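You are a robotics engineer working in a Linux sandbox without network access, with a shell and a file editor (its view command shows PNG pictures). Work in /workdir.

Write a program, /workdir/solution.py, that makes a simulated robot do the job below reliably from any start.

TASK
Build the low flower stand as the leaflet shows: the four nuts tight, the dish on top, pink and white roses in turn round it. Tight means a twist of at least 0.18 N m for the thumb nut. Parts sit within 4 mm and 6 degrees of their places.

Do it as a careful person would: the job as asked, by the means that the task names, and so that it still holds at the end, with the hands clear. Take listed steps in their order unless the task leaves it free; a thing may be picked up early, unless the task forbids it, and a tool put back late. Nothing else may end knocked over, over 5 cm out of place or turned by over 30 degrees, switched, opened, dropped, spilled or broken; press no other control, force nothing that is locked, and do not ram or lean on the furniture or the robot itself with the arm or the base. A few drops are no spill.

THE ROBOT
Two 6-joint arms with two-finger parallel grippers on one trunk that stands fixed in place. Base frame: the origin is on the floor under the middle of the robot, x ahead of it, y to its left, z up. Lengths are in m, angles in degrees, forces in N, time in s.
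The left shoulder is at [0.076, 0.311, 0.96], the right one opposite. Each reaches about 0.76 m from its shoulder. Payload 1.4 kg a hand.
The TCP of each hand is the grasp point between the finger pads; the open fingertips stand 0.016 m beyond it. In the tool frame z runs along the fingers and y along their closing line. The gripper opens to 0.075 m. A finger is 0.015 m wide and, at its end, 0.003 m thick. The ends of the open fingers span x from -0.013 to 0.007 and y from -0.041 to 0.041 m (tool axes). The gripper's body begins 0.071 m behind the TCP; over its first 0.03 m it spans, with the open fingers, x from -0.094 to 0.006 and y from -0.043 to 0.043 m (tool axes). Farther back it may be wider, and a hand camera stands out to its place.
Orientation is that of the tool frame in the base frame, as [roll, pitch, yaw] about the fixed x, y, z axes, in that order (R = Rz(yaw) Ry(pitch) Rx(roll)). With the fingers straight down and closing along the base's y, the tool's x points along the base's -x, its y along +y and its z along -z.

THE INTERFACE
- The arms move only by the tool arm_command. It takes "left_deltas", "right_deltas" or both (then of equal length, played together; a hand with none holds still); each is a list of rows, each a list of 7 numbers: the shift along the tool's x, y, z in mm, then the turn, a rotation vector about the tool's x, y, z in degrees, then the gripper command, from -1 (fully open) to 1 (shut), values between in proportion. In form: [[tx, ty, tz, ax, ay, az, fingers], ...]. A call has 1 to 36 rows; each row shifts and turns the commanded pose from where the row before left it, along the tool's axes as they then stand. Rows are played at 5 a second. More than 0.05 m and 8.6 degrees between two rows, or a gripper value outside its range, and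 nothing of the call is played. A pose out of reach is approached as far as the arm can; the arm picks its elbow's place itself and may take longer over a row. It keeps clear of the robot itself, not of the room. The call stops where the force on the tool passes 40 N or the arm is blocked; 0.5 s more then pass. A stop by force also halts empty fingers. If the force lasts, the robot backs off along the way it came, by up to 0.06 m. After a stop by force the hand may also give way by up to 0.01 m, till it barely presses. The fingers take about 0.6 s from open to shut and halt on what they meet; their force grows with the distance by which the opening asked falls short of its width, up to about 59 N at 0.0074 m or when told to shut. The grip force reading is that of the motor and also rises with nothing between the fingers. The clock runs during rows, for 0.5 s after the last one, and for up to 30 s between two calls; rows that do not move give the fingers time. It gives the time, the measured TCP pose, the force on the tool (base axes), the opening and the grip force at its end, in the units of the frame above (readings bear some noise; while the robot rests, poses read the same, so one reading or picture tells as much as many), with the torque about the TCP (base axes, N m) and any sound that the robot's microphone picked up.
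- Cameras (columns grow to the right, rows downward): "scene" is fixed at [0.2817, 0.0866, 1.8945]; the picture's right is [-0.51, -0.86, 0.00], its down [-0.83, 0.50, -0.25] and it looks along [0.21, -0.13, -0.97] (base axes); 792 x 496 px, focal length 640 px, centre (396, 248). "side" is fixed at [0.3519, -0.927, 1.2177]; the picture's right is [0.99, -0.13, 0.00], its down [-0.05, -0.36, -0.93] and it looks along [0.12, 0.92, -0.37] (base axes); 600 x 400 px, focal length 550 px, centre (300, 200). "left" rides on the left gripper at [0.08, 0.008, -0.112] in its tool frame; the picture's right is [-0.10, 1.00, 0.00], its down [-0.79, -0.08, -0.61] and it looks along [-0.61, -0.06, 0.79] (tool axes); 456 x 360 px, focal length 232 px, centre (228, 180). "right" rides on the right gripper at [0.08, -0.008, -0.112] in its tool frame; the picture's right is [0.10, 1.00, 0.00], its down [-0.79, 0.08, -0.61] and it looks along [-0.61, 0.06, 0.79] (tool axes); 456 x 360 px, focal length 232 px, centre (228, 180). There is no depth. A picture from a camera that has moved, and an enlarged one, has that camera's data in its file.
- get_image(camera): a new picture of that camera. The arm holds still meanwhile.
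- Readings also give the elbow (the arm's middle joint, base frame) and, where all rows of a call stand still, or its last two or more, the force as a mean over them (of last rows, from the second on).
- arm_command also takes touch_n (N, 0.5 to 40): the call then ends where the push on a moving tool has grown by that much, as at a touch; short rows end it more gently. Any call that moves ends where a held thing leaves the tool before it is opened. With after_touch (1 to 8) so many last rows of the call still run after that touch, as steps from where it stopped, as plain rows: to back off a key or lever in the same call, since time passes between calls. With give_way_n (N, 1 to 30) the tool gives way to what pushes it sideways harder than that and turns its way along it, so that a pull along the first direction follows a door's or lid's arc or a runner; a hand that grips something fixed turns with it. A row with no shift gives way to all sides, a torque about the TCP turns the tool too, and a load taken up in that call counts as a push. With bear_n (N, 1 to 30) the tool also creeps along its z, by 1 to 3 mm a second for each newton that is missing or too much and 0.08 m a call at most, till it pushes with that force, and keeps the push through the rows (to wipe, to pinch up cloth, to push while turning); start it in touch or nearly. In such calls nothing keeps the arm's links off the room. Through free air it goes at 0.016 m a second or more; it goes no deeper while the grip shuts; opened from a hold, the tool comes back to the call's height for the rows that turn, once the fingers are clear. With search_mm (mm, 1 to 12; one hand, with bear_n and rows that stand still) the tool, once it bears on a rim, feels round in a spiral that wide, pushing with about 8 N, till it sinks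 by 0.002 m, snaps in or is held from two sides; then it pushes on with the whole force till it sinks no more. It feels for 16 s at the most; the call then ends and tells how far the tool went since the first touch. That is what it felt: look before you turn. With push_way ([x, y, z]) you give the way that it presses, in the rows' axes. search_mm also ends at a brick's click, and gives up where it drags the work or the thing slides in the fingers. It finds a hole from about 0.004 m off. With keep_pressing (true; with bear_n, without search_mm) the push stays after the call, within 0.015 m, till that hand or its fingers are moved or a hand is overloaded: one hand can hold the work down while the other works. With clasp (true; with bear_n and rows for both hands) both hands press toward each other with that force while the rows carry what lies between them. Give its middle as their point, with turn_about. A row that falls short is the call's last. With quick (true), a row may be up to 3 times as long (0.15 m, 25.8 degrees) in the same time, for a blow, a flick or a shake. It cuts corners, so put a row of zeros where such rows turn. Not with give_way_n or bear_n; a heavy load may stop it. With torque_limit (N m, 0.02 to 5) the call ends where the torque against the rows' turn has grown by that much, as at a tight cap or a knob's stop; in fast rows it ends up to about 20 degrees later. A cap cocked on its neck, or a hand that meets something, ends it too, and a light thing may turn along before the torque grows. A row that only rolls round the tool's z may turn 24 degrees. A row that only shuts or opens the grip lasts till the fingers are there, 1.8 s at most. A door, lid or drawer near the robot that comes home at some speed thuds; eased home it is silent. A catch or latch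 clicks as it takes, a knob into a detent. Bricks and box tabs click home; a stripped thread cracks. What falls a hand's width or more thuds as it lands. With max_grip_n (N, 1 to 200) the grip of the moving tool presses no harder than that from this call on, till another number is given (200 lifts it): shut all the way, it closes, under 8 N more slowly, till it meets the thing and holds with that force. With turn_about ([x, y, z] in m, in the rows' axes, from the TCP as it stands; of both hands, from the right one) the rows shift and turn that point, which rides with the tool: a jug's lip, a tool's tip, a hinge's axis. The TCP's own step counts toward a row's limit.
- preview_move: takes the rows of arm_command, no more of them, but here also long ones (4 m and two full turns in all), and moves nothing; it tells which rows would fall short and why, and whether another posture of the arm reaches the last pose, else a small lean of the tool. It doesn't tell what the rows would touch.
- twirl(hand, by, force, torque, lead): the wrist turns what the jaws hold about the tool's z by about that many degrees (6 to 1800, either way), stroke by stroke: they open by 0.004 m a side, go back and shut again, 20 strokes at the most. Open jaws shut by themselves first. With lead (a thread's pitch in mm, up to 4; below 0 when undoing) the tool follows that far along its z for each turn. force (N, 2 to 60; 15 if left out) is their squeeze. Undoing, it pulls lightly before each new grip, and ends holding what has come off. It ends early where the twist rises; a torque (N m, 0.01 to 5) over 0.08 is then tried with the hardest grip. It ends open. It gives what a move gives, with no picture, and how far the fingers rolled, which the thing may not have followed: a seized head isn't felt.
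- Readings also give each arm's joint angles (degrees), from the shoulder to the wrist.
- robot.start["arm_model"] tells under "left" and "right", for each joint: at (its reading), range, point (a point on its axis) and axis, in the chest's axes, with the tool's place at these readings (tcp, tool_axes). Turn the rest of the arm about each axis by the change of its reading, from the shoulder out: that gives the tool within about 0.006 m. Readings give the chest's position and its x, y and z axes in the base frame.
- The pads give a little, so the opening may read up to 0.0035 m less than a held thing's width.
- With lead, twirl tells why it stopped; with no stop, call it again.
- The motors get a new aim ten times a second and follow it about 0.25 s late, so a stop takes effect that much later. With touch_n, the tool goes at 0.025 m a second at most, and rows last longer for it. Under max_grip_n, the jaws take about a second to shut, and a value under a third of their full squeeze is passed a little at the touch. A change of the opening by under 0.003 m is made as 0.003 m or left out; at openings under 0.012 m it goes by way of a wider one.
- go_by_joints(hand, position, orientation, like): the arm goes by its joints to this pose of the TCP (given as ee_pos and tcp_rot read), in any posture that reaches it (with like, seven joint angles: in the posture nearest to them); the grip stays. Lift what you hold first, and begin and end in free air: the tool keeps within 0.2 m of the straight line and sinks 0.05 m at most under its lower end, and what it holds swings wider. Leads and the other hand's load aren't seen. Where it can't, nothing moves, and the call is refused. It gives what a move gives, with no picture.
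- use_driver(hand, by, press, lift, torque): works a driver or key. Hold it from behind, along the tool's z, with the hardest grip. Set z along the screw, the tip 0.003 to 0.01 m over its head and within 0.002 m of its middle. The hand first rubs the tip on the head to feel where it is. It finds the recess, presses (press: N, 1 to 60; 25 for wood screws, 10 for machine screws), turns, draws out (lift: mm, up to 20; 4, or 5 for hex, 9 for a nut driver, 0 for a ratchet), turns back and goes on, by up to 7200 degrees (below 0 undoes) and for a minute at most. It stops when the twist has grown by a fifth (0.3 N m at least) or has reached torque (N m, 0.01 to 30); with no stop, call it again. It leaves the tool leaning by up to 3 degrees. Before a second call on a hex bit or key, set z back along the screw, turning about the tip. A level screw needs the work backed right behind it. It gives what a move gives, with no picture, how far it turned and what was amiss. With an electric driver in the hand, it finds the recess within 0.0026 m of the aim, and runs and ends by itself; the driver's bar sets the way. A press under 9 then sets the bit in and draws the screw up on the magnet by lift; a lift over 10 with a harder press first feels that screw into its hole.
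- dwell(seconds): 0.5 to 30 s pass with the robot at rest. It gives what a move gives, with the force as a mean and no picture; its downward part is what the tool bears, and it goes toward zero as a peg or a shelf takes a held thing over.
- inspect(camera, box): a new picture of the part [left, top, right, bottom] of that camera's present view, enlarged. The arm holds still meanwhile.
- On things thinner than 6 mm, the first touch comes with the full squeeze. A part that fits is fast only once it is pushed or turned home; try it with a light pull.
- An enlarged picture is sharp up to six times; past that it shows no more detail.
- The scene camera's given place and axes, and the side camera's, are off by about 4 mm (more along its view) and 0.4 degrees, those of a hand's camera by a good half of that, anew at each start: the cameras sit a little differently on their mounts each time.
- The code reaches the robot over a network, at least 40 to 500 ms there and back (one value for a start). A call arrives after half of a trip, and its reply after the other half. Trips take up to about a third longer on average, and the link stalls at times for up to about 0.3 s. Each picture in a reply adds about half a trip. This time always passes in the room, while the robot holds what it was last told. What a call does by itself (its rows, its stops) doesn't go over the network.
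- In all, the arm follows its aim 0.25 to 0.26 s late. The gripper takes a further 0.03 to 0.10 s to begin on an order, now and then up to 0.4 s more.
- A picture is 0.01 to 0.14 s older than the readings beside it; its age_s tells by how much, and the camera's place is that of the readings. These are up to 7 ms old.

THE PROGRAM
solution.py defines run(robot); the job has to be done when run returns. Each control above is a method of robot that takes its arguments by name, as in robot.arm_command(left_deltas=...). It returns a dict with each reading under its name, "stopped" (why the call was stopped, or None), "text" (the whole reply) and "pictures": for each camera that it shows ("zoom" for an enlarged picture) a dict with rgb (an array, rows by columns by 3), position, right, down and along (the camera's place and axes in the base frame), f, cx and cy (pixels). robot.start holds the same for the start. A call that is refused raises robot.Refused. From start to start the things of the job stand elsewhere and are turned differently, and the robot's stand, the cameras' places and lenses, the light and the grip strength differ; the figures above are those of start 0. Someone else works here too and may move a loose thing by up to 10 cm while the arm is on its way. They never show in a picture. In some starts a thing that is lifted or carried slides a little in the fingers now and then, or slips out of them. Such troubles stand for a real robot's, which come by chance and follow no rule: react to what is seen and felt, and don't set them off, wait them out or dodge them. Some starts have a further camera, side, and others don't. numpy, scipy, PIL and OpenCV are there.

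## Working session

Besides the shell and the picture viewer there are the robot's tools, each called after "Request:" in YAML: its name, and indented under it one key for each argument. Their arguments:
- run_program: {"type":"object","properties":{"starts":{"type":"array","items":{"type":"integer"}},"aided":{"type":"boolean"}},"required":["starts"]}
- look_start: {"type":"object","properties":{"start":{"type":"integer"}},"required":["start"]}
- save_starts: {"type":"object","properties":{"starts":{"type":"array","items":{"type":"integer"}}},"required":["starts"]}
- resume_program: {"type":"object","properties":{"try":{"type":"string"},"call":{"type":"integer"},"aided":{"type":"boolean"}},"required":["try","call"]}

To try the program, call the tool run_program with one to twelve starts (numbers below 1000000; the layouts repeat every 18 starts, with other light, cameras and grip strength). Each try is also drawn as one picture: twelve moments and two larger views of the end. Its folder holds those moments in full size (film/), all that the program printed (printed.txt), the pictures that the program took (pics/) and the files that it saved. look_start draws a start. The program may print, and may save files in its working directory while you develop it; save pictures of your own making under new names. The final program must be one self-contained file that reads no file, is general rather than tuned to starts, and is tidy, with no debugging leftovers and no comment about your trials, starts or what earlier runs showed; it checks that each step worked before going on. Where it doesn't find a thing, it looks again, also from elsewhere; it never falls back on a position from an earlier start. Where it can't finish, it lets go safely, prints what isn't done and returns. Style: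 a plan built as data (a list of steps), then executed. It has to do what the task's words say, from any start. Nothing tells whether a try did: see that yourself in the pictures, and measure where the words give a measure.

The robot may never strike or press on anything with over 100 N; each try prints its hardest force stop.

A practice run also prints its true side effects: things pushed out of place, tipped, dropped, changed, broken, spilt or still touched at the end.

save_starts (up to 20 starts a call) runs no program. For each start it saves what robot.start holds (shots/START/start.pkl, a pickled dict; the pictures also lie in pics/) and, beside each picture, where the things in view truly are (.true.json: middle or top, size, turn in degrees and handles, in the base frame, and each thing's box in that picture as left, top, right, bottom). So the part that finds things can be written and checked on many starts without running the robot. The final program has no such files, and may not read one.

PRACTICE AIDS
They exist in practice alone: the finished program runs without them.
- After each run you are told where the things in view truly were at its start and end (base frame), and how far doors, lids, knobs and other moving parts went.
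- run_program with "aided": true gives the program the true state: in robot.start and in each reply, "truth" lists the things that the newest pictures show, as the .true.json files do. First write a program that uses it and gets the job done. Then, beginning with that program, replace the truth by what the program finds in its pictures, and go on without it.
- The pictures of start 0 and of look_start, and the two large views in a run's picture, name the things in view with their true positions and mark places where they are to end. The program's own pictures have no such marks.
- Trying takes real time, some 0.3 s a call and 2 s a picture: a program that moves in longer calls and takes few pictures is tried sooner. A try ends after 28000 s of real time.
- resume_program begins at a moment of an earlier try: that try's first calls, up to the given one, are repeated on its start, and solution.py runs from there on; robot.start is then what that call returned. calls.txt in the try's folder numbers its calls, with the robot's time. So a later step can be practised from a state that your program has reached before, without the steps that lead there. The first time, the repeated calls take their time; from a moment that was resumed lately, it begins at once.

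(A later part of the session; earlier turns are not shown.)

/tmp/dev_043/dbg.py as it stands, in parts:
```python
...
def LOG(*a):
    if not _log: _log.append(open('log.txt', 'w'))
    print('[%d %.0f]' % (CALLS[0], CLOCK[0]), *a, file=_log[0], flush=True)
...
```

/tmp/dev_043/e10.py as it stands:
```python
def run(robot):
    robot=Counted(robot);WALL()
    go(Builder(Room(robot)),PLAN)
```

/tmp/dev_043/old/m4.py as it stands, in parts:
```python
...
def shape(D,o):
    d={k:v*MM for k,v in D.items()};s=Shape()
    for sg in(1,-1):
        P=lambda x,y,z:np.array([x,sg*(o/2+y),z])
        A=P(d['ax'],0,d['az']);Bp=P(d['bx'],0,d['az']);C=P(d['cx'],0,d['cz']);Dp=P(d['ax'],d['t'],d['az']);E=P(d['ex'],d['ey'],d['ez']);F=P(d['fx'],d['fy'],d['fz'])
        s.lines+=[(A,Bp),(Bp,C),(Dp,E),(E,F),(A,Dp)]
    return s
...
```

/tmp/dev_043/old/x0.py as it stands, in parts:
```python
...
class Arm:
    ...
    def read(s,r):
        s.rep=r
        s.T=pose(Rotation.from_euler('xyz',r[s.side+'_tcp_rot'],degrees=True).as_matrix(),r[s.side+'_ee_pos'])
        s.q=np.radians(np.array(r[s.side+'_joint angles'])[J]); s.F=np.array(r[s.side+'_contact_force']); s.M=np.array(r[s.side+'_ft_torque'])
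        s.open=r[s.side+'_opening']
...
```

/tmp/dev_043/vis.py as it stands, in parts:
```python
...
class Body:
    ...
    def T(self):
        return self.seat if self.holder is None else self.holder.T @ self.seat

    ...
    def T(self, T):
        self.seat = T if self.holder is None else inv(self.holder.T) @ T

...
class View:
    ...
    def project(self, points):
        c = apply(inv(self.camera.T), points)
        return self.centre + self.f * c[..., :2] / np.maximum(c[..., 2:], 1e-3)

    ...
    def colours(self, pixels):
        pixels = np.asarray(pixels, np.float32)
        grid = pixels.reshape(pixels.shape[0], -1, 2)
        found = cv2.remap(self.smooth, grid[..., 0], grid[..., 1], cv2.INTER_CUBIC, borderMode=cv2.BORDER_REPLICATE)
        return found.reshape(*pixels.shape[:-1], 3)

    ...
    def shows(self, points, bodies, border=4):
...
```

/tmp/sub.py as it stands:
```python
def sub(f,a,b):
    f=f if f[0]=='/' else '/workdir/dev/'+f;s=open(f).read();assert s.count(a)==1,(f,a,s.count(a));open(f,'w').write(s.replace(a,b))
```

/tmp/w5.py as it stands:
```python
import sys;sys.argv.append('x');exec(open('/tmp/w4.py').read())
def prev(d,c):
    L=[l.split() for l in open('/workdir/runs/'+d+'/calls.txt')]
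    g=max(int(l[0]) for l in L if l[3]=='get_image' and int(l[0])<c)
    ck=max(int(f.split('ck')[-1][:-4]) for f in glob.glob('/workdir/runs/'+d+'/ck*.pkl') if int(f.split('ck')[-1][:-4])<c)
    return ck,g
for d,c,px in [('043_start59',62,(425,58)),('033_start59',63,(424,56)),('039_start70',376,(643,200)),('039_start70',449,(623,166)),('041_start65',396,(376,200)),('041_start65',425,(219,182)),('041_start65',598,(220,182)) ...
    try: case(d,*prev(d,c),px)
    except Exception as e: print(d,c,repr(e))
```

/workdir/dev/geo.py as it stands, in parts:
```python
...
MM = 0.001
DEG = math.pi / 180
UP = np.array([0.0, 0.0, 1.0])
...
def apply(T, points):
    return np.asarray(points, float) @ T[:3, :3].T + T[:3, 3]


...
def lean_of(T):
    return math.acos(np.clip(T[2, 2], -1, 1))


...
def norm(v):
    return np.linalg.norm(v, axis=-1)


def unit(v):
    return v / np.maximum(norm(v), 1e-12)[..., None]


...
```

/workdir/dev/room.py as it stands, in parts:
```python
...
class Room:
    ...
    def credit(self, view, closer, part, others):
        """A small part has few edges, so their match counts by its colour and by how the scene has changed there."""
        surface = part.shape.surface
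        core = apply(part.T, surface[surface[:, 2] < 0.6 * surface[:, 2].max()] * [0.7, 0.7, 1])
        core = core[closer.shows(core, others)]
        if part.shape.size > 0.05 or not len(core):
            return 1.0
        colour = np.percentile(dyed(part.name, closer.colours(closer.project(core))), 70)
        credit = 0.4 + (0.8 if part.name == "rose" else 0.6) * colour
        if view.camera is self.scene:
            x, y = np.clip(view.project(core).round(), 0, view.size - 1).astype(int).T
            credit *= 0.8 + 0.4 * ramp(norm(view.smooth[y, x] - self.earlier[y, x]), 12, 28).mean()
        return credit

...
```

View /tmp/m.jpg

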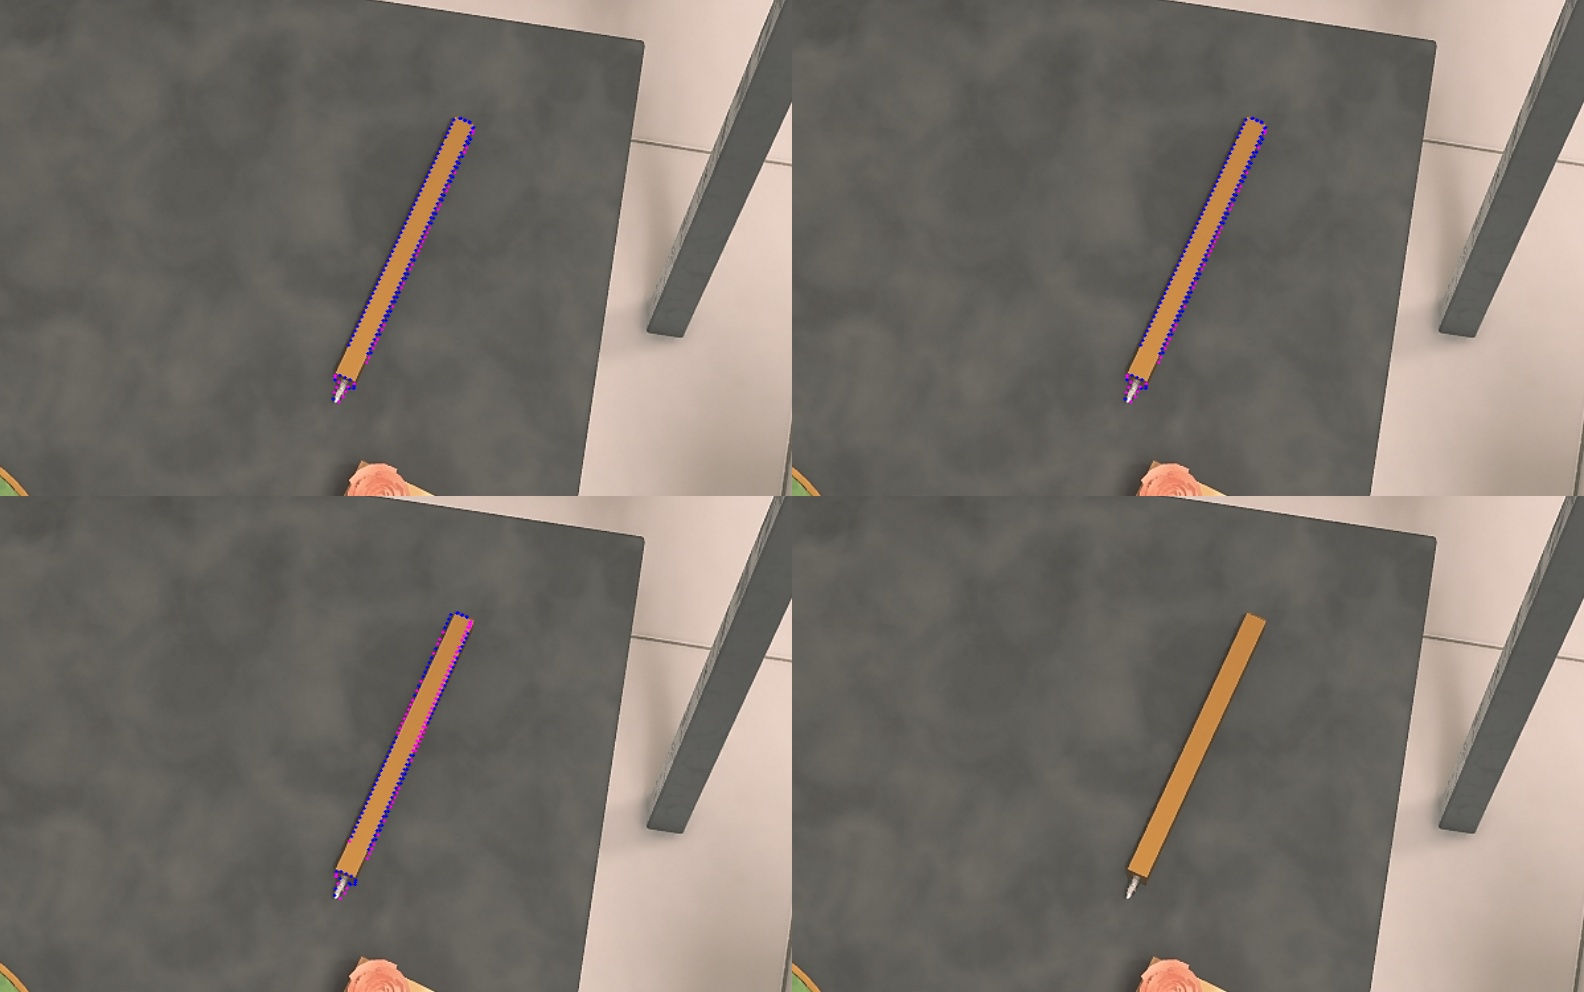

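```bash
cd /workdir; export OMP_NUM_THREADS=1; python - <<'EOF'
exec(open('/tmp/sub.py').read())
sub('room.py','''        """A small part has few edges, so their match counts by its colour and by how the scene has changed there."""
        surface = part.shape.surface
''','''        """A small part has few edges, so their match counts by its colour and by how the scene has changed there.
        A post's edges match either way round, so their match counts by the end at which a thin stud shows."""
        if part.name == "post":
            across = np.outer([0, -4.5 * MM, 4.5 * MM], unit(np.cross(part.T[:3, 2], part.p - closer.camera.p)))
            ends = apply(part.T, np.outer([172, 174, 176, 178, 180, -2, -4, -6, -8, -10], UP * MM))
            strip = closer.colours(closer.project(ends[:, None] + across))
            stud, foot = norm(strip[:, 1:] - strip[:, :1]).min(1).reshape(2, -1).mean(1)
            LOG('    stud', round(stud), round(foot), part.T[:3, 2], round(lean_of(part.T) / DEG))
            return 0.9 + 0.15 * np.clip((stud - foot) / 40, -1, 1)
        surface = part.shape.surface
''')
EOF
./mk.sh work.py e10.py; rm -f /tmp/o3/d*.jpg; python /tmp/w5.py;  W=1800 python mont.py /tmp/m.jpg 4 /tmp/o3/d*identify.jpg; grep "stud\|identify" /tmp/o3/log.txt | awk '{ if ($3=="identify" || $4>15 || $5>15) print }' | cut -c1-120 | head -90
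```

```text
043_start59 61 0.75 [ 0.46 -0.58  0.74] [0.24 0.96 0.16] 1.3 [28 0]   identify (425, 58) 0.0 [(np.float32(0.75), 81), (np.float32(0.75), 81), (np.float32(0.67), 90), (np.float32(0.67), 90), (np.float32(0.65), 81)]
033_start59 61 0.99 [ 0.48 -0.58  0.75] [-0.01  1.    0.  ] 1.5 [28 0]   identify (424, 56) 0.0 [(np.float32(0.99), 90), (np.float32(0.75), 81), (np.float32(0.73), 0), (np.float32(0.66), 90), (np.float32(0.55), 80)]
039_start70 375 0.94 [0.42 0.51 0.75] [0.92 0.38 0.  ] 1.4 [68 0]   identify (643, 200) 0.0 [(np.float32(0.94), 90), (np.float32(0.81), 75), (np.float32(0.81), 76), (np.float32(0.66), 90), (np.float32(0.55), 77)]
039_start70 448 0.93 [0.33 0.51 0.75] [ 1. -0.  0.] 1.4 [411 0]   identify (623, 166) 0.0 [(np.float32(0.93), 90), (np.float32(0.67), 77), (np.float32(0.66), 90), (np.float32(0.56), 78), (np.float32(0.11), 90)]
041_start65 395 0.91 [0.53 0.11 0.75] [ 0.98 -0.2   0.  ] 1.3 [366 0]   identify (376, 200) 0.0 [(np.float32(0.91), 90), (np.float32(0.74), 80), (np.float32(0.7), 75), (np.float32(0.64), 90), (np.float32(0.54), 77)]
041_start65 424 0.9 [0.32 0.47 0.75] [1. 0. 0.] 1.3 [366 0]   identify (219, 182) 0.0 [(np.float32(0.9), 90), (np.float32(0.8), 79), (np.float32(0.73), 90), (np.float32(0.62), 82), (np.float32(0.15), 90)]
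041_start65 597 0.94 [0.32 0.47 0.75] [1.   0.05 0.  ] 1.3 [366 0]   identify (220, 182) 0.0 [(np.float32(0.94), 90), (np.float32(0.83), 80), (np.float32(0.67), 90), (np.float32(0.54), 83), (np.float32(0.31), 90)]
041_start65 661 0.85 [0.47 0.11 0.75] [-0.91 -0.37  0.17] 1.2 [632 0]   identify (334, 252) 0.0 [(np.float32(0.85), 80), (np.float32(0.67), 90), (np.float32(0.66), 79), (np.float32(0.65), 79), (np.float32(0.43), 90)]
041_start65 768 0.88 [0.5  0.48 0.75] [-1.   -0.03  0.  ] 1.3 [632 0]   identify (217, 182) 0.0 [(np.float32(0.88), 90), (np.float32(0.78), 80), (np.float32(0.6), 90), (np.float32(0.53), 80), (np.float32(0.21), 90)]
041_start67 59 0.91 [0.56 0.12 0.75] [ 0.98 -0.13  0.18] 1.3 [26 0]   identify (497, 311) 0.0 [(np.float32(0.91), 80), (np.float32(0.85), 90), (np.float32(0.58), 82), (np.float32(0.58), 90), (np.float32(0.03), 78)]
041_start67 212 0.9 [0.42 0.07 0.75] [ 0.02 -1.    0.  ] 1.3 [182 0]   identify (395, 254) 0.0 [(np.float32(0.9), 90), (np.float32(0.79), 81), (np.float32(0.61), 90), (np.float32(0.57), 67), (np.float32(0.19), 90)]
041_start67 238 0.97 [0.32 0.55 0.75] [ 1. -0. -0.] 1.4 [182 0]   identify (608, 103) 0.0 [(np.float32(0.97), 90), (np.float32(0.83), 83), (np.float32(0.66), 90), (np.float32(0.56), 81), (np.float32(0.25), 90)]
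041_start67 368 0.87 [0.56 0.12 0.74] [ 0.98 -0.12  0.14] 1.3 [330 0]   identify (496, 309) 0.0 [(np.float32(0.87), 82), (np.float32(0.87), 90), (np.float32(0.61), 90), (np.float32(0.58), 79), (np.float32(0.33), 0)]
[28 0]     stud 198 5 [0.27 0.96 0.  ] 90
[28 0]     stud 198 5 [0.27 0.96 0.  ] 90
[28 0]     stud 5 210 [-0.27 -0.96 -0.  ] 90
[28 0]     stud 5 210 [-0.27 -0.96 -0.  ] 90
[28 0]     stud 1 124 [-0.28 -0.95  0.13] 83
[28 0]   identify (425, 58) 0.0 [(np.float32(0.75), 81), (np.float32(0.75), 81), (np.float32(0.67), 90), (np.float32(0.6
[28 0]     stud 149 5 [-0.01  1.    0.  ] 90
[28 0]     stud 3 101 [ 0.01 -1.    0.  ] 90
[28 0]     stud 2 17 [-0.28 -0.93  0.23] 77
[28 0]     stud 2 115 [ 0.01 -0.98  0.18] 80
[28 0]     stud 1 18 [ 0.28 -0.93  0.24] 76
[28 0]   identify (424, 56) 0.0 [(np.float32(0.99), 90), (np.float32(0.75), 81), (np.float32(0.73), 0), (np.float32(0.66
[68 0]     stud 46 1 [0.97 0.25 0.  ] 90
[68 0]     stud 56 1 [0.92 0.38 0.  ] 90
[68 0]     stud 1 47 [-0.97 -0.23 -0.  ] 90
[68 0]     stud 1 62 [-0.92 -0.38 -0.  ] 90
[68 0]     stud 70 3 [0.94 0.24 0.26] 75
[68 0]     stud 72 2 [0.94 0.25 0.24] 76
[68 0]     stud 2 69 [-0.85 -0.48  0.22] 77
[68 0]   identify (643, 200) 0.0 [(np.float32(0.94), 90), (np.float32(0.81), 75), (np.float32(0.81), 76), (np.float32(0.
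[411 0]     stud 88 12 [ 1. -0.  0.] 90
[411 0]     stud 12 94 [-1.  0. -0.] 90
[411 0]     stud 11 19 [ 0.97 -0.1   0.23] 77
[411 0]     stud 2 93 [-0.98 -0.09  0.2 ] 78
[411 0]   identify (623, 166) 0.0 [(np.float32(0.93), 90), (np.float32(0.67), 77), (np.float32(0.66), 90), (np.float32(0
[366 0]     stud 64 5 [ 0.98 -0.2   0.  ] 90
[366 0]     stud 1 20 [ 0.92  0.4  -0.  ] 90
[366 0]     stud 8 33 [-0.96  0.26 -0.  ] 90
[366 0]     stud 5 70 [-0.98  0.2   0.  ] 90
[366 0]     stud 42 18 [ 0.96 -0.27 -0.  ] 90
[366 0]     stud 2 49 [0. 0. 1.] 0
[366 0]     stud 32 5 [ 0.95 -0.27  0.18] 80
[366 0]     stud 9 44 [-0.95  0.26  0.19] 79
[366 0]     stud 5 65 [-0.97  0.11  0.23] 77
[366 0]     stud 80 7 [ 0.92 -0.29  0.26] 75
[366 0]   identify (376, 200) 0.0 [(np.float32(0.91), 90), (np.float32(0.74), 80), (np.float32(0.7), 75), (np.float32(0.
[366 0]     stud 23 2 [1. 0. 0.] 90
[366 0]     stud 2 26 [-1. -0.  0.] 90
[366 0]     stud 37 1 [ 0.97 -0.24  0.  ] 90
[366 0]     stud 50 1 [ 0.97 -0.13  0.19] 79
[366 0]     stud 6 23 [-0.99 -0.09  0.13] 82
[366 0]     stud 19 1 [-0.91 -0.33  0.25] 75
[366 0]     stud 38 10 [ 0.93 -0.29  0.21] 78
[366 0]   identify (219, 182) 0.0 [(np.float32(0.9), 90), (np.float32(0.8), 79), (np.float32(0.73), 90), (np.float32(0.6
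[366 0]     stud 70 1 [1.   0.05 0.  ] 90
[366 0]     stud 1 68 [-1.   -0.05  0.  ] 90
[366 0]     stud 87 1 [ 0.98 -0.06  0.17] 80
[366 0]     stud 11 72 [-0.98 -0.14  0.13] 83
[366 0]     stud 61 8 [ 0.93 -0.3   0.23] 77
[366 0]   identify (220, 182) 0.0 [(np.float32(0.94), 90), (np.float32(0.83), 80), (np.float32(0.67), 90), (np.float32(0
[632 0]     stud 20 60 [0.94 0.33 0.  ] 90
[632 0]     stud 64 20 [-0.94 -0.33  0.  ] 90
[632 0]     stud 17 33 [0.94 0.29 0.19] 79
[632 0]     stud 16 33 [0.94 0.29 0.18] 79
[632 0]     stud 54 7 [-0.91 -0.37  0.17] 80
[632 0]   identify (334, 252) 0.0 [(np.float32(0.85), 80), (np.float32(0.67), 90), (np.float32(0.66), 79), (np.float32(0
[632 0]     stud 8 60 [1.   0.03 0.  ] 90
[632 0]     stud 46 6 [-1.   -0.03  0.  ] 90
[632 0]     stud 3 91 [ 0.98 -0.09  0.17] 80
[632 0]     stud 59 10 [-0.97 -0.15  0.18] 80
[632 0]   identify (217, 182) 0.0 [(np.float32(0.88), 90), (np.float32(0.78), 80), (np.float32(0.6), 90), (np.float32(0.
[26 0]     stud 64 4 [ 1.   -0.09  0.  ] 90
[26 0]     stud 4 84 [-1.    0.09 -0.  ] 90
[26 0]     stud 79 4 [ 0.98 -0.13  0.18] 80
[26 0]     stud 2 102 [-0.99  0.05  0.14] 82
[26 0]   identify (497, 311) 0.0 [(np.float32(0.91), 80), (np.float32(0.85), 90), (np.float32(0.58), 82), (np.float32(0.
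[182 0]     stud 5 61 [-0.02  1.    0.  ] 90
[182 0]     stud 29 2 [-0.32  0.95 -0.  ] 90
[182 0]     stud 68 5 [ 0.02 -1.    0.  ] 90
[182 0]     stud 4 56 [0.08 0.91 0.4 ] 67
[182 0]     stud 2 17 [-0.33 -0.93  0.15] 82
[182 0]     stud 30 10 [ 0.06 -0.99  0.16] 81
[182 0]   identify (395, 254) 0.0 [(np.float32(0.9), 90), (np.float32(0.79), 81), (np.float32(0.61), 90), (np.float32(0.
[182 0]     stud 74 11 [ 1. -0. -0.] 90
[182 0]     stud 13 74 [-1.  0. -0.] 90
[182 0]     stud 55 14 [ 0.99 -0.08  0.11] 83
[182 0]     stud 4 26 [-0.93  0.27  0.24] 76
[182 0]     stud 2 76 [-0.98 -0.1   0.16] 81
[182 0]     stud 48 6 [ 0.94 -0.29  0.2 ] 79
[182 0]   identify (608, 103) 0.0 [(np.float32(0.97), 90), (np.float32(0.83), 83), (np.float32(0.66), 90), (np.float32(0
[330 0]     stud 66 2 [ 1.   -0.09  0.  ] 90
[330 0]     stud 3 74 [-1.    0.08 -0.  ] 90
[330 0]     stud 36 3 [0. 0. 1.] 0
[330 0]     stud 71 5 [ 0.98 -0.12  0.14] 82
[330 0]     stud 3 72 [-0.98  0.04  0.18] 79
[330 0]     stud 19 28 [-0.94 -0.3   0.16] 81
[330 0]   identify (496, 309) 0.0 [(np.float32(0.87), 82), (np.float32(0.87), 90), (np.float32(0.61), 90), (np.float32(0
```

View /tmp/m.jpg

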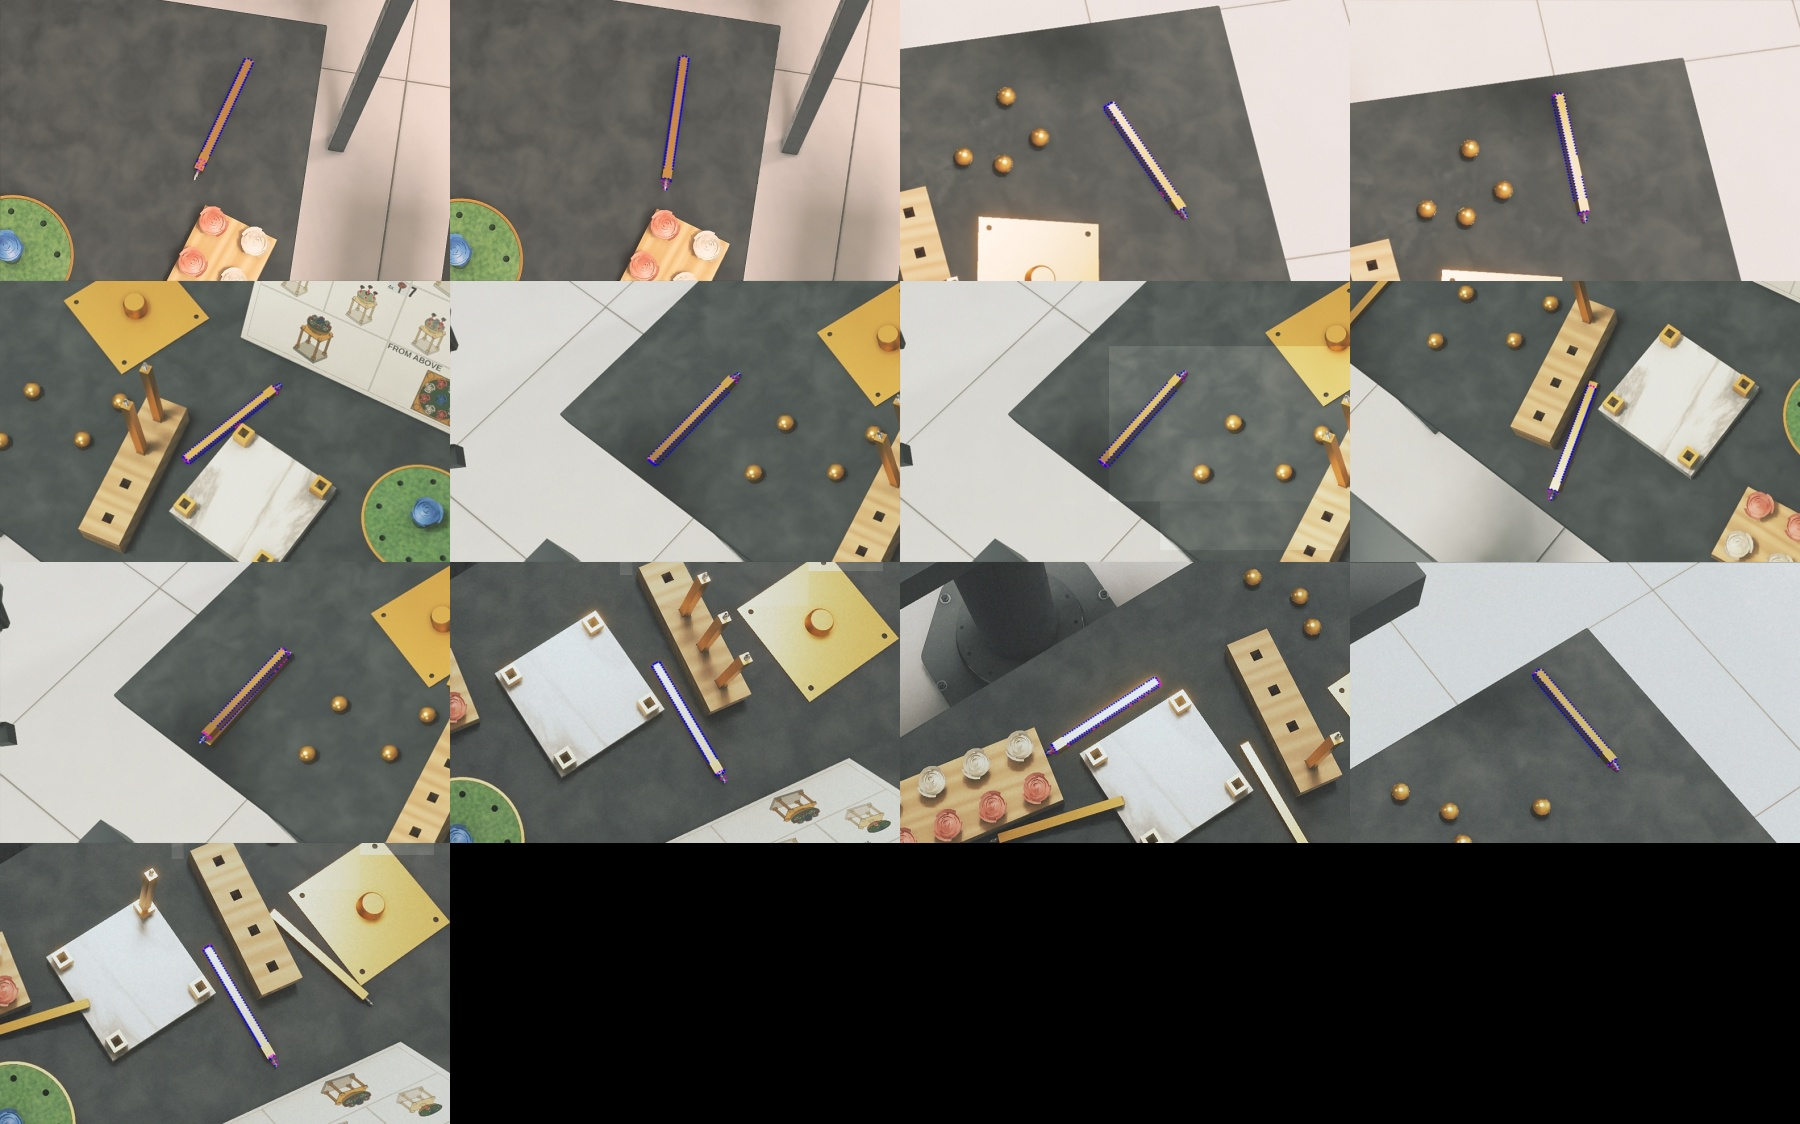

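```bash
cd /workdir; python - <<'EOF'
exec(open('/tmp/sub.py').read())
sub('room.py','''            LOG('    stud', round(stud), round(foot), part.T[:3, 2], round(lean_of(part.T) / DEG))
            return 0.9 + 0.15 * np.clip((stud - foot) / 40, -1, 1)''','''            return 0.78 + 0.27 * np.clip(float(stud - foot) / 40, -1, 1)''')
EOF
grep -n "DROP rose\|TRUTH\|SEARCH rose\|identify\|TROUBLE\|option rose\|look \[('rose'\|!!\|FAILED\|shut" runs/043_start58/log.txt | awk -F: 'f||/DROP rose/{f=1;print}' | cut -c1-250 | head -70
```

```text
893:[627 1435] DROP rose 5 11 [0.4911, -0.1331, 0.8256]
894:[629 1438] TRUTH [[0.49, -0.136, 0.776], [0.432, -0.127, 0.776], [0.481, -0.196, 0.776], [0.422, -0.186, 0.776], [0.471, -0.255, 0.776], [0.412, -0.245, 0.776], [0.462, -0.314, 0.776], [0.402, -0.305, 0.776]]
895:[629 1438] TROUBLE the rose has slipped out of the fingers 
899:[639 1455] option rose left 0.66 [ 0.49 -0.2   0.75] 0 to [0.6  0.02 0.95] (47, 50, 65)
911:[648 1488] shut 0.0372 13.0 [ 1.39  1.23 -1.91  0.15  0.15  0.02]
922:[655 1508] look [('rose', [(77, 41), (42, 32)], array([ 0.74,  0.09,  0.4 ,  0.27, -0.69,  0.  ]))]
937:[663 1522] look [('rose', [(75, 47), (42, 32)], array([ 0.1 , -0.32,  0.03,  0.04, -0.05, -0.  ]))]
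945:[668 1532] look [('rose', [(51, 26), (14, 12)], array([ 0.06, -0.3 ,  0.06, -0.42, -0.01, -0.  ]))]
952:[672 1537] look [('rose', [(34, 26), (16, 12)], array([ 1.11,  0.3 ,  0.4 , -0.25,  0.05, -0.  ]))]
960:[678 1555] option rose right 0.9 [ 0.47 -0.32  0.75] 0 to [0.52 0.05 0.95] (47, 50, 50)
970:[686 1571] shut 0.0372 10.4 [-0.06 -0.23  1.46 -0.08 -0.28 -0.32]
973:[689 1580] DROP rose 6 12 [0.4386, -0.3101, 0.9791]
974:[691 1582] TRUTH [[0.49, -0.136, 0.776], [0.432, -0.127, 0.776], [0.593, 0.023, 0.979], [0.422, -0.186, 0.776], [0.471, -0.255, 0.776], [0.412, -0.245, 0.776], [0.448, -0.312, 0.796], [0.402, -0.305, 0.776]]
975:[691 1582] TROUBLE the rose has slipped out of the fingers 
979:[700 1592] option rose right 0.86 [ 0.47 -0.32  0.75] 0 to [0.52 0.05 0.95] (47, 50, 60)
989:[708 1610] shut 0.034 8.7 [-0.32  1.72  0.83  0.13 -0.01 -0.  ]
1000:[715 1629] look [('rose', [(74, 16), (51, 20)], array([-6.34,  2.42,  2.83, -1.78,  0.26,  0.01]))]
1006:[717 1629] look [('rose', [(73, 14), (54, 21)], array([-0.09, -0.06, -0.17, -1.75,  0.28,  0.  ]))]
1007:[717 1629] TROUBLE the rose is not seen in the fingers 
1019:[728 1654] look [('rose', [(73, 22), (48, 19)], array([-1.17, -0.05,  1.22,  0.54,  0.17,  0.01]))]
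1026:[730 1654] look [('rose', [(72, 24), (47, 18)], array([ 0.04,  0.03,  0.35, -0.18,  0.21, -0.  ]))]
1027:[730 1654] TROUBLE the rose is not seen in the fingers 
1034:[739 1680] look [('rose', [(48, 24)], array([-0.07, -0.04, -0.09,  0.1 ,  0.15, -0.2 ]))]
1040:[751 1705]   identify (410, 338) 0.0 [(np.float32(0.81), 180), (np.float32(0.24), 151), (np.float32(0.18), 59), (np.float32(0.15), 59), (np.float32(0.1), 152)]
1041:[751 1705] SEARCH rose scene [0.   0.81] (array([0.36, 0.03, 0.8 ]), 180)
1042:[751 1705] option rose left -1.0 [0.36 0.03 0.8 ] 180 to [0.52 0.05 0.95] None
1043:[751 1705] option rose left -1.0 [0.36 0.03 0.8 ] 180 to [0.37 0.01 0.74] None
1044:[751 1705] option rose right 0.33 [0.36 0.03 0.8 ] 180 to [0.37 0.01 0.74] (22, 24, -150)
1048:[755 1731] look [('rose', [(52, 47)], array([ 2.01,  2.82, -1.08,  1.37, -0.41, -0.  ]))]
1051:[757 1734] look [('rose', [(58, 46)], array([ 0.19,  0.66, -0.21,  0.5 , -0.42, -0.01]))]
1054:[760 1740] shut 0.0061 16.2 [-1.97 -0.06  0.01 -0.06  0.09  0.15]
1056:[761 1742] TROUBLE no arm can bring a rose to its place 
1058:[765 1762] TROUBLE no arm can bring a rose to its place 
1060:[769 1782] TROUBLE no arm can bring a rose to its place 
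1067:[776 1811] look [('rose', [(30, 25)], array([-0.94,  0.29,  0.87, -0.39, -0.57, -0.21]))]
1073:[788 1834]   identify (413, 314) 0.0 [(np.float32(0.8), 180), (np.float32(0.28), 153), (np.float32(0.18), 154), (np.float32(0.13), 64), (np.float32(0.13), 58)]
1074:[788 1834] SEARCH rose scene [0.  0.8] (array([ 0.4, -0. ,  0.8]), 180)
1075:[788 1834] option rose right -1.0 [ 0.4 -0.   0.8] 180 to [0.52 0.05 0.95] None
1076:[788 1834] option rose right -1.0 [ 0.4 -0.   0.8] 180 to [0.37 0.01 0.74] None
1077:[788 1834] option rose right 0.32 [ 0.4 -0.   0.8] 180 to [0.37 0.01 0.74] (22, 24, 150)
1081:[793 1863] look [('rose', [(31, 30)], array([-0.3 , -0.44, -2.22,  0.89, -0.1 , -0.  ]))]
1084:[795 1866] look [('rose', [(32, 25)], array([-0.9 ,  0.46, -0.23, -0.52, -0.61, -0.02]))]
1087:[798 1872] shut 0.0061 16.4 [ 0.3  -1.41 -0.77 -0.24  0.03 -0.16]
1094:[802 1883] look [('rose', [(29, 24)], array([-0.61,  1.11,  0.06,  0.23, -0.36, -1.12]))]
1100:[814 1904]   identify (498, 304) 0.0 [(np.float32(0.1), 92), (np.float32(0.08), 66), (np.float32(0.08), 67), (np.float32(0.07), 81), (np.float32(0.04), 180)]
1102:[815 1904]   identify (417, 325) 0.0 [(np.float32(0.99), 67), (np.float32(0.72), 93), (np.float32(0.64), 121), (np.float32(0.59), 154), (np.float32(0.37), 152)]
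1103:[815 1904] SEARCH rose scene [0.   0.1  0.99] (array([ 0.36, -0.03,  0.74]), 67)
1104:[815 1904] option rose right 0.61 [ 0.36 -0.03  0.74] 67 to [0.52 0.05 0.95] (47, 50, 80)
1108:[820 1924] look [('rose', [(55, 32)], array([-0.42,  3.27, -0.66, -1.29,  0.78, -1.1 ]))]
1111:[822 1927] look [('rose', [(55, 32)], array([-1.2 ,  0.44, -0.96,  0.54,  0.01, -0.94]))]
1114:[825 1932] shut 0.0363 13.3 [-0.02  0.58  1.41  0.01 -0.02  0.09]
1125:[833 1956] look [('rose', [(41, 29)], array([ 0.07,  0.34,  0.26, -0.12, -0.05,  0.03]))]
1140:[840 1971] look [('rose', [(71, 50), (38, 21)], array([ 0.51, -0.89,  1.1 ,  4.14, -0.  , -0.01]))]
1149:[845 1981] look [('rose', [(73, 56), (36, 22)], array([-0.03,  0.89,  0.25,  2.01,  1.01,  0.  ]))]
1158:[849 1989] look [('rose', [(68, 57), (33, 20)], array([0.15, 0.14, 0.3 , 0.49, 0.43, 0.  ]))]
1167:[854 1999] look [('rose', [(12, 6), (7, 0)], array([ 0.18,  0.63, -0.25, -0.39,  0.11,  0.01]))]
1172:[857 2004] look [('rose', [(72, 60), (32, 16)], array([-0.35, -0.43,  0.01,  0.79, -0.52, -0.01]))]
1179:[861 2010] look [('rose', [(66, 52), (30, 19)], array([ 0.15, -0.05,  0.24,  0.01,  0.22, -0.  ]))]
1188:[866 2021] look [('rose', [(12, 5), (7, 0)], array([ 0.11,  0.53, -0.43, -0.41,  0.15,  0.01]))]
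1193:[869 2026] look [('rose', [(73, 56), (32, 21)], array([-0.6 , -0.56,  0.15,  0.18,  0.04, -0.  ]))]
1200:[873 2032] look [('rose', [(66, 56), (31, 23)], array([0.61, 0.01, 0.61, 0.3 , 0.16, 0.  ]))]
1209:[878 2044] look [('rose', [(12, 4), (3, 3)], array([-0.45,  0.64,  0.52, -0.24, -0.11,  0.  ]))]
1214:[881 2048] look [('rose', [(71, 61), (32, 18)], array([ 0.35, -0.7 , -0.75,  0.08, -0.02,  0.  ]))]
1222:[886 2057] look [('rose', [(71, 60), (32, 20)], array([-0.25,  0.03, -0.02,  0.01,  0.27,  0.  ]))]
1230:[889 2062] look [('rose', [(71, 57), (32, 21)], array([-0.48,  0.12, -0.25,  0.06,  0.1 ,  0.  ]))]
1238:[892 2066] look [('rose', [(69, 60), (31, 20)], array([ 0.36, -0.1 ,  0.31, -0.04,  0.16,  0.  ]))]
1247:[897 2077] look [('rose', [(14, 4), (4, 4)], array([ 0.09,  0.13,  0.34, -0.01,  0.07,  0.  ]))]
1252:[900 2082] look [('rose', [(67, 54), (32, 18)], array([-0.38, -0.04, -0.6 ,  0.1 , -0.27,  0.  ]))]
1258:[903 2085] look [('rose', [(68, 58), (31, 16)], array([ 0.32, -0.03,  0.17, -0.  , -0.04, -0.  ]))]
1265:[907 2092] look [('rose', [(69, 59), (32, 21)], array([ 0.15, -0.2 ,  0.07, -0.42, -0.02, -0.  ]))]
```

```bash
cd /workdir; grep -n "DROP rose\|TRUTH\|SEARCH rose\|identify\|TROUBLE\|option rose\|look \[('rose'\|!!\|FAILED\|shut" runs/043_start60/log.txt | awk -F: 'f||/DROP rose/{f=1;print}' | cut -c1-250 | tail -60
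```

```text
1123:[839 1671] look [('rose', [(56, 35), (4, 3)], array([ 0.33, -0.07, -0.11, -0.37,  0.35, -0.  ]))]
1130:[842 1674] look [('rose', [(76, 51), (24, 10)], array([ 0.4 ,  0.21,  0.6 ,  0.75, -2.21,  0.01]))]
1137:[845 1677] look [('rose', [(76, 55), (23, 10)], array([-1.2 , -0.24, -0.02,  0.01, -0.14,  0.  ]))]
1146:[848 1681] look [('rose', [(73, 48), (23, 16)], array([ 0.92,  0.06, -0.37, -0.48,  0.78, -0.  ]))]
1154:[853 1690] look [('rose', [(58, 38), (4, 2)], array([ 0.5 ,  0.36,  0.42,  0.73, -0.61,  0.  ]))]
1161:[856 1693] look [('rose', [(70, 55), (23, 1)], array([ 0.  , -0.  ,  0.01,  0.01, -0.05, -0.  ]))]
1170:[862 1704] look [('rose', [(78, 46), (21, 9)], array([-3.88, -0.84, -0.25, -0.12, -0.19,  0.  ]))]
1180:[867 1714] look [('rose', [(76, 48), (23, 16)], array([-0.69, -0.13,  0.01,  0.01, -0.16, -0.  ]))]
1189:[870 1718] look [('rose', [(74, 45), (23, 12)], array([-0.19, -0.06,  0.13,  0.03, -0.43,  0.  ]))]
1197:[875 1728] look [('rose', [(57, 34), (4, 2)], array([ 0.37, -0.02, -0.1 , -0.22,  0.37,  0.  ]))]
1204:[878 1731] look [('rose', [(75, 47), (22, 14)], array([-0.27,  0.06,  1.47,  0.17,  0.7 ,  0.  ]))]
1213:[884 1741] look [('rose', [(75, 44), (22, 7)], array([-0.1 , -0.01, -1.73, -0.11,  0.63, -0.  ]))]
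1222:[887 1745] look [('rose', [(74, 50), (22, 7)], array([ 0.24,  0.03,  0.04, -0.13, -0.11,  0.  ]))]
1230:[892 1755] look [('rose', [(60, 36), (4, 1)], array([ 0.08, -0.13, -0.06, -0.3 ,  0.16,  0.  ]))]
1237:[895 1758] look [('rose', [(75, 45), (22, 17)], array([-0.13,  0.14,  1.71,  0.52, -0.4 ,  0.  ]))]
1244:[898 1761] look [('rose', [(74, 45), (21, 18)], array([-0.39, -0.13,  0.02,  0.01, -0.41,  0.  ]))]
1254:[902 1767] look [('rose', [(74, 44), (23, 13)], array([-0.09,  0.03, -1.5 ,  0.14, -0.33,  0.  ]))]
1263:[907 1777] look [('rose', [(56, 35), (4, 2)], array([ 0.35, -0.1 , -0.1 , -0.53,  0.39,  0.  ]))]
1270:[910 1781] look [('rose', [(74, 47), (22, 12)], array([ 0.01,  0.18,  1.59,  0.41,  0.15, -0.  ]))]
1271:[910 1781] TROUBLE the rose does not go onto its place 
1278:[918 1802] look [('rose', [(52, 32)], array([ 1.27, -1.35, -0.28, -0.73, -0.6 , -0.2 ]))]
1283:[929 1824]   identify (396, 187) 0.235 [(np.float32(0.42), 150), (np.float32(0.38), 65), (np.float32(0.37), 66), (np.float32(0.34), 89), (np.float32(0.32), 64)]
1285:[930 1824]   identify (380, 200) 0.235 [(np.float32(0.38), 65), (np.float32(0.37), 63), (np.float32(0.33), 69), (np.float32(0.31), 94), (np.float32(0.29), 94)]
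1287:[931 1824]   identify (411, 173) 0.235 [(np.float32(0.31), 150), (np.float32(0.3), 91), (np.float32(0.29), 95), (np.float32(0.27), 120), (np.float32(0.27), 68)]
1289:[932 1824]   identify (448, 138) 0.04 [(np.float32(0.18), 76), (np.float32(0.12), 104), (np.float32(0.08), 63), (np.float32(0.08), 68), (np.float32(0.05), 180)]
1291:[933 1824]   identify (468, 152) 0.04 [(np.float32(0.13), 104), (np.float32(0.08), 71), (np.float32(0.06), 180), (np.float32(0.03), 97), (np.float32(0.03), 150)]
1293:[934 1824]   identify (407, 204) 0.235 [(np.float32(0.41), 66), (np.float32(0.38), 95), (np.float32(0.37), 96), (np.float32(0.37), 65), (np.float32(0.3), 93)]
1294:[934 1824] SEARCH rose scene [0.   0.42 0.38 0.31 0.18 0.13 0.41] (array([ 0.49, -0.03,  1.03]), 150)
1296:[935 1824]   identify (373, 162) 0.0 [(np.float32(0.82), 68), (np.float32(0.54), 150), (np.float32(0.52), 94), (np.float32(0.37), 94), (np.float32(0.32), 121)]
1297:[935 1824] SEARCH rose scene [0.   0.82] (array([ 0.4 , -0.02,  0.74]), 68)
1298:[935 1824] option rose right 0.86 [ 0.49 -0.32  0.75] 0 to [0.52 0.05 0.95] (47, 50, 55)
1311:[945 1858] shut 0.0374 7.6 [ 0.31 -1.34  2.27  0.05 -0.13 -0.29]
1323:[952 1876] look [('rose', [(60, 36), (56, 36)], array([ 0.21,  0.55, -1.84,  0.65, -0.93, -0.  ]))]
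1338:[959 1887] look [('rose', [(60, 43), (56, 30)], array([-0.27, -0.06,  0.65, -0.28,  0.7 , -0.  ]))]
1346:[964 1896] look [('rose', [(31, 25), (26, 22)], array([ 0.68,  0.15, -0.02, -0.01, -0.02, -0.  ]))]
1352:[968 1900] look [('rose', [(33, 23), (31, 24)], array([ 0.41,  0.08,  0.66, -0.83,  0.2 , -0.  ]))]
1360:[974 1917] option rose right 0.85 [ 0.4  -0.02  0.74] 68 to [ 0.49 -0.02  0.95] (47, 50, 56)
1364:[979 1931] look [('rose', [(31, 29)], array([-1.53,  0.81, -0.79,  3.4 ,  2.71, -0.47]))]
1367:[981 1934] look [('rose', [(34, 32)], array([-0.1 ,  0.52, -0.83,  0.67,  0.62, -0.34]))]
1370:[984 1938] shut 0.0362 10.1 [ 1.52 -1.01  0.17  0.03  0.04 -0.09]
1371:[985 1942] DROP rose 6 12 [0.3737, 0.0156, 0.8053]
1372:[987 1944] TRUTH [[0.607, -0.103, 0.754], [0.385, -0.168, 0.776], [0.389, -0.011, 0.754], [0.401, -0.225, 0.776], [0.475, -0.267, 0.776], [0.418, -0.283, 0.776], [0.52, 0.054, 0.979], [0.434, -0.341, 0.776]]
1373:[987 1944] TROUBLE the rose has slipped out of the fingers 
1377:[997 1961]   identify (371, 168) 0.0 [(np.float32(0.77), 67), (np.float32(0.57), 94), (np.float32(0.42), 149), (np.float32(0.39), 122), (np.float32(0.33), 122)]
1378:[997 1961] SEARCH rose scene [0.   0.77] (array([ 0.41, -0.03,  0.74]), 67)
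1379:[997 1961] option rose right 0.82 [ 0.41 -0.03  0.74] 67 to [ 0.49 -0.02  0.95] (47, 50, 56)
1383:[1002 1977] look [('rose', [(30, 24)], array([-0.36,  0.15, -0.17,  0.85,  0.66,  0.03]))]
1386:[1004 1980] look [('rose', [(34, 31)], array([-0.92,  1.38, -1.64,  2.27,  1.78, -0.02]))]
1389:[1006 1983] shut 0.0368 12.1 [ 0.53  0.1   0.99 -0.07  0.12 -0.05]
1402:[1013 2002] look [('rose', [(82, 58), (54, 36)], array([-2.05, -1.34, -1.17, -3.36,  3.59,  0.01]))]
1417:[1020 2012] look [('rose', [(74, 54), (55, 39)], array([ 0.04,  0.15, -0.03,  0.01, -0.03,  0.  ]))]
1426:[1023 2016] look [('rose', [(76, 57), (55, 40)], array([ 0.09,  0.02, -0.04, -0.06, -0.04,  0.  ]))]
1434:[1027 2022] look [('rose', [(77, 58), (55, 40)], array([-0.14, -0.15,  0.03,  0.05,  0.02,  0.  ]))]
1443:[1032 2029] look [('rose', [(74, 50), (55, 37)], array([-0.04, -0.02, -0.03, -0.04, -0.06,  0.  ]))]
1451:[1036 2035] look [('rose', [(76, 56), (55, 34)], array([ 0.05,  0.01, -0.03,  0.01, -0.02,  0.  ]))]
1458:[1039 2037] look [('rose', [(76, 55), (55, 38)], array([-0.03, -0.06,  0.03,  0.03, -0.04,  0.  ]))]
1466:[1043 2043] look [('rose', [(76, 56), (55, 38)], array([0.01, 0.11, 0.02, 0.09, 0.02, 0.  ]))]
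1474:[1047 2048] look [('rose', [(76, 58), (55, 37)], array([-0.03, -0.03, -0.02, -0.06,  0.11,  0.  ]))]
1482:[1052 2057] look [('rose', [(51, 42), (27, 17)], array([ 0.07, -0.19,  0.01, -0.08,  0.14,  0.  ]))]
1489:[1056 2062] look [('rose', [(33, 21), (30, 20)], array([-0.62, -0.26,  0.67,  0.12, -0.23,  0.  ]))]
```

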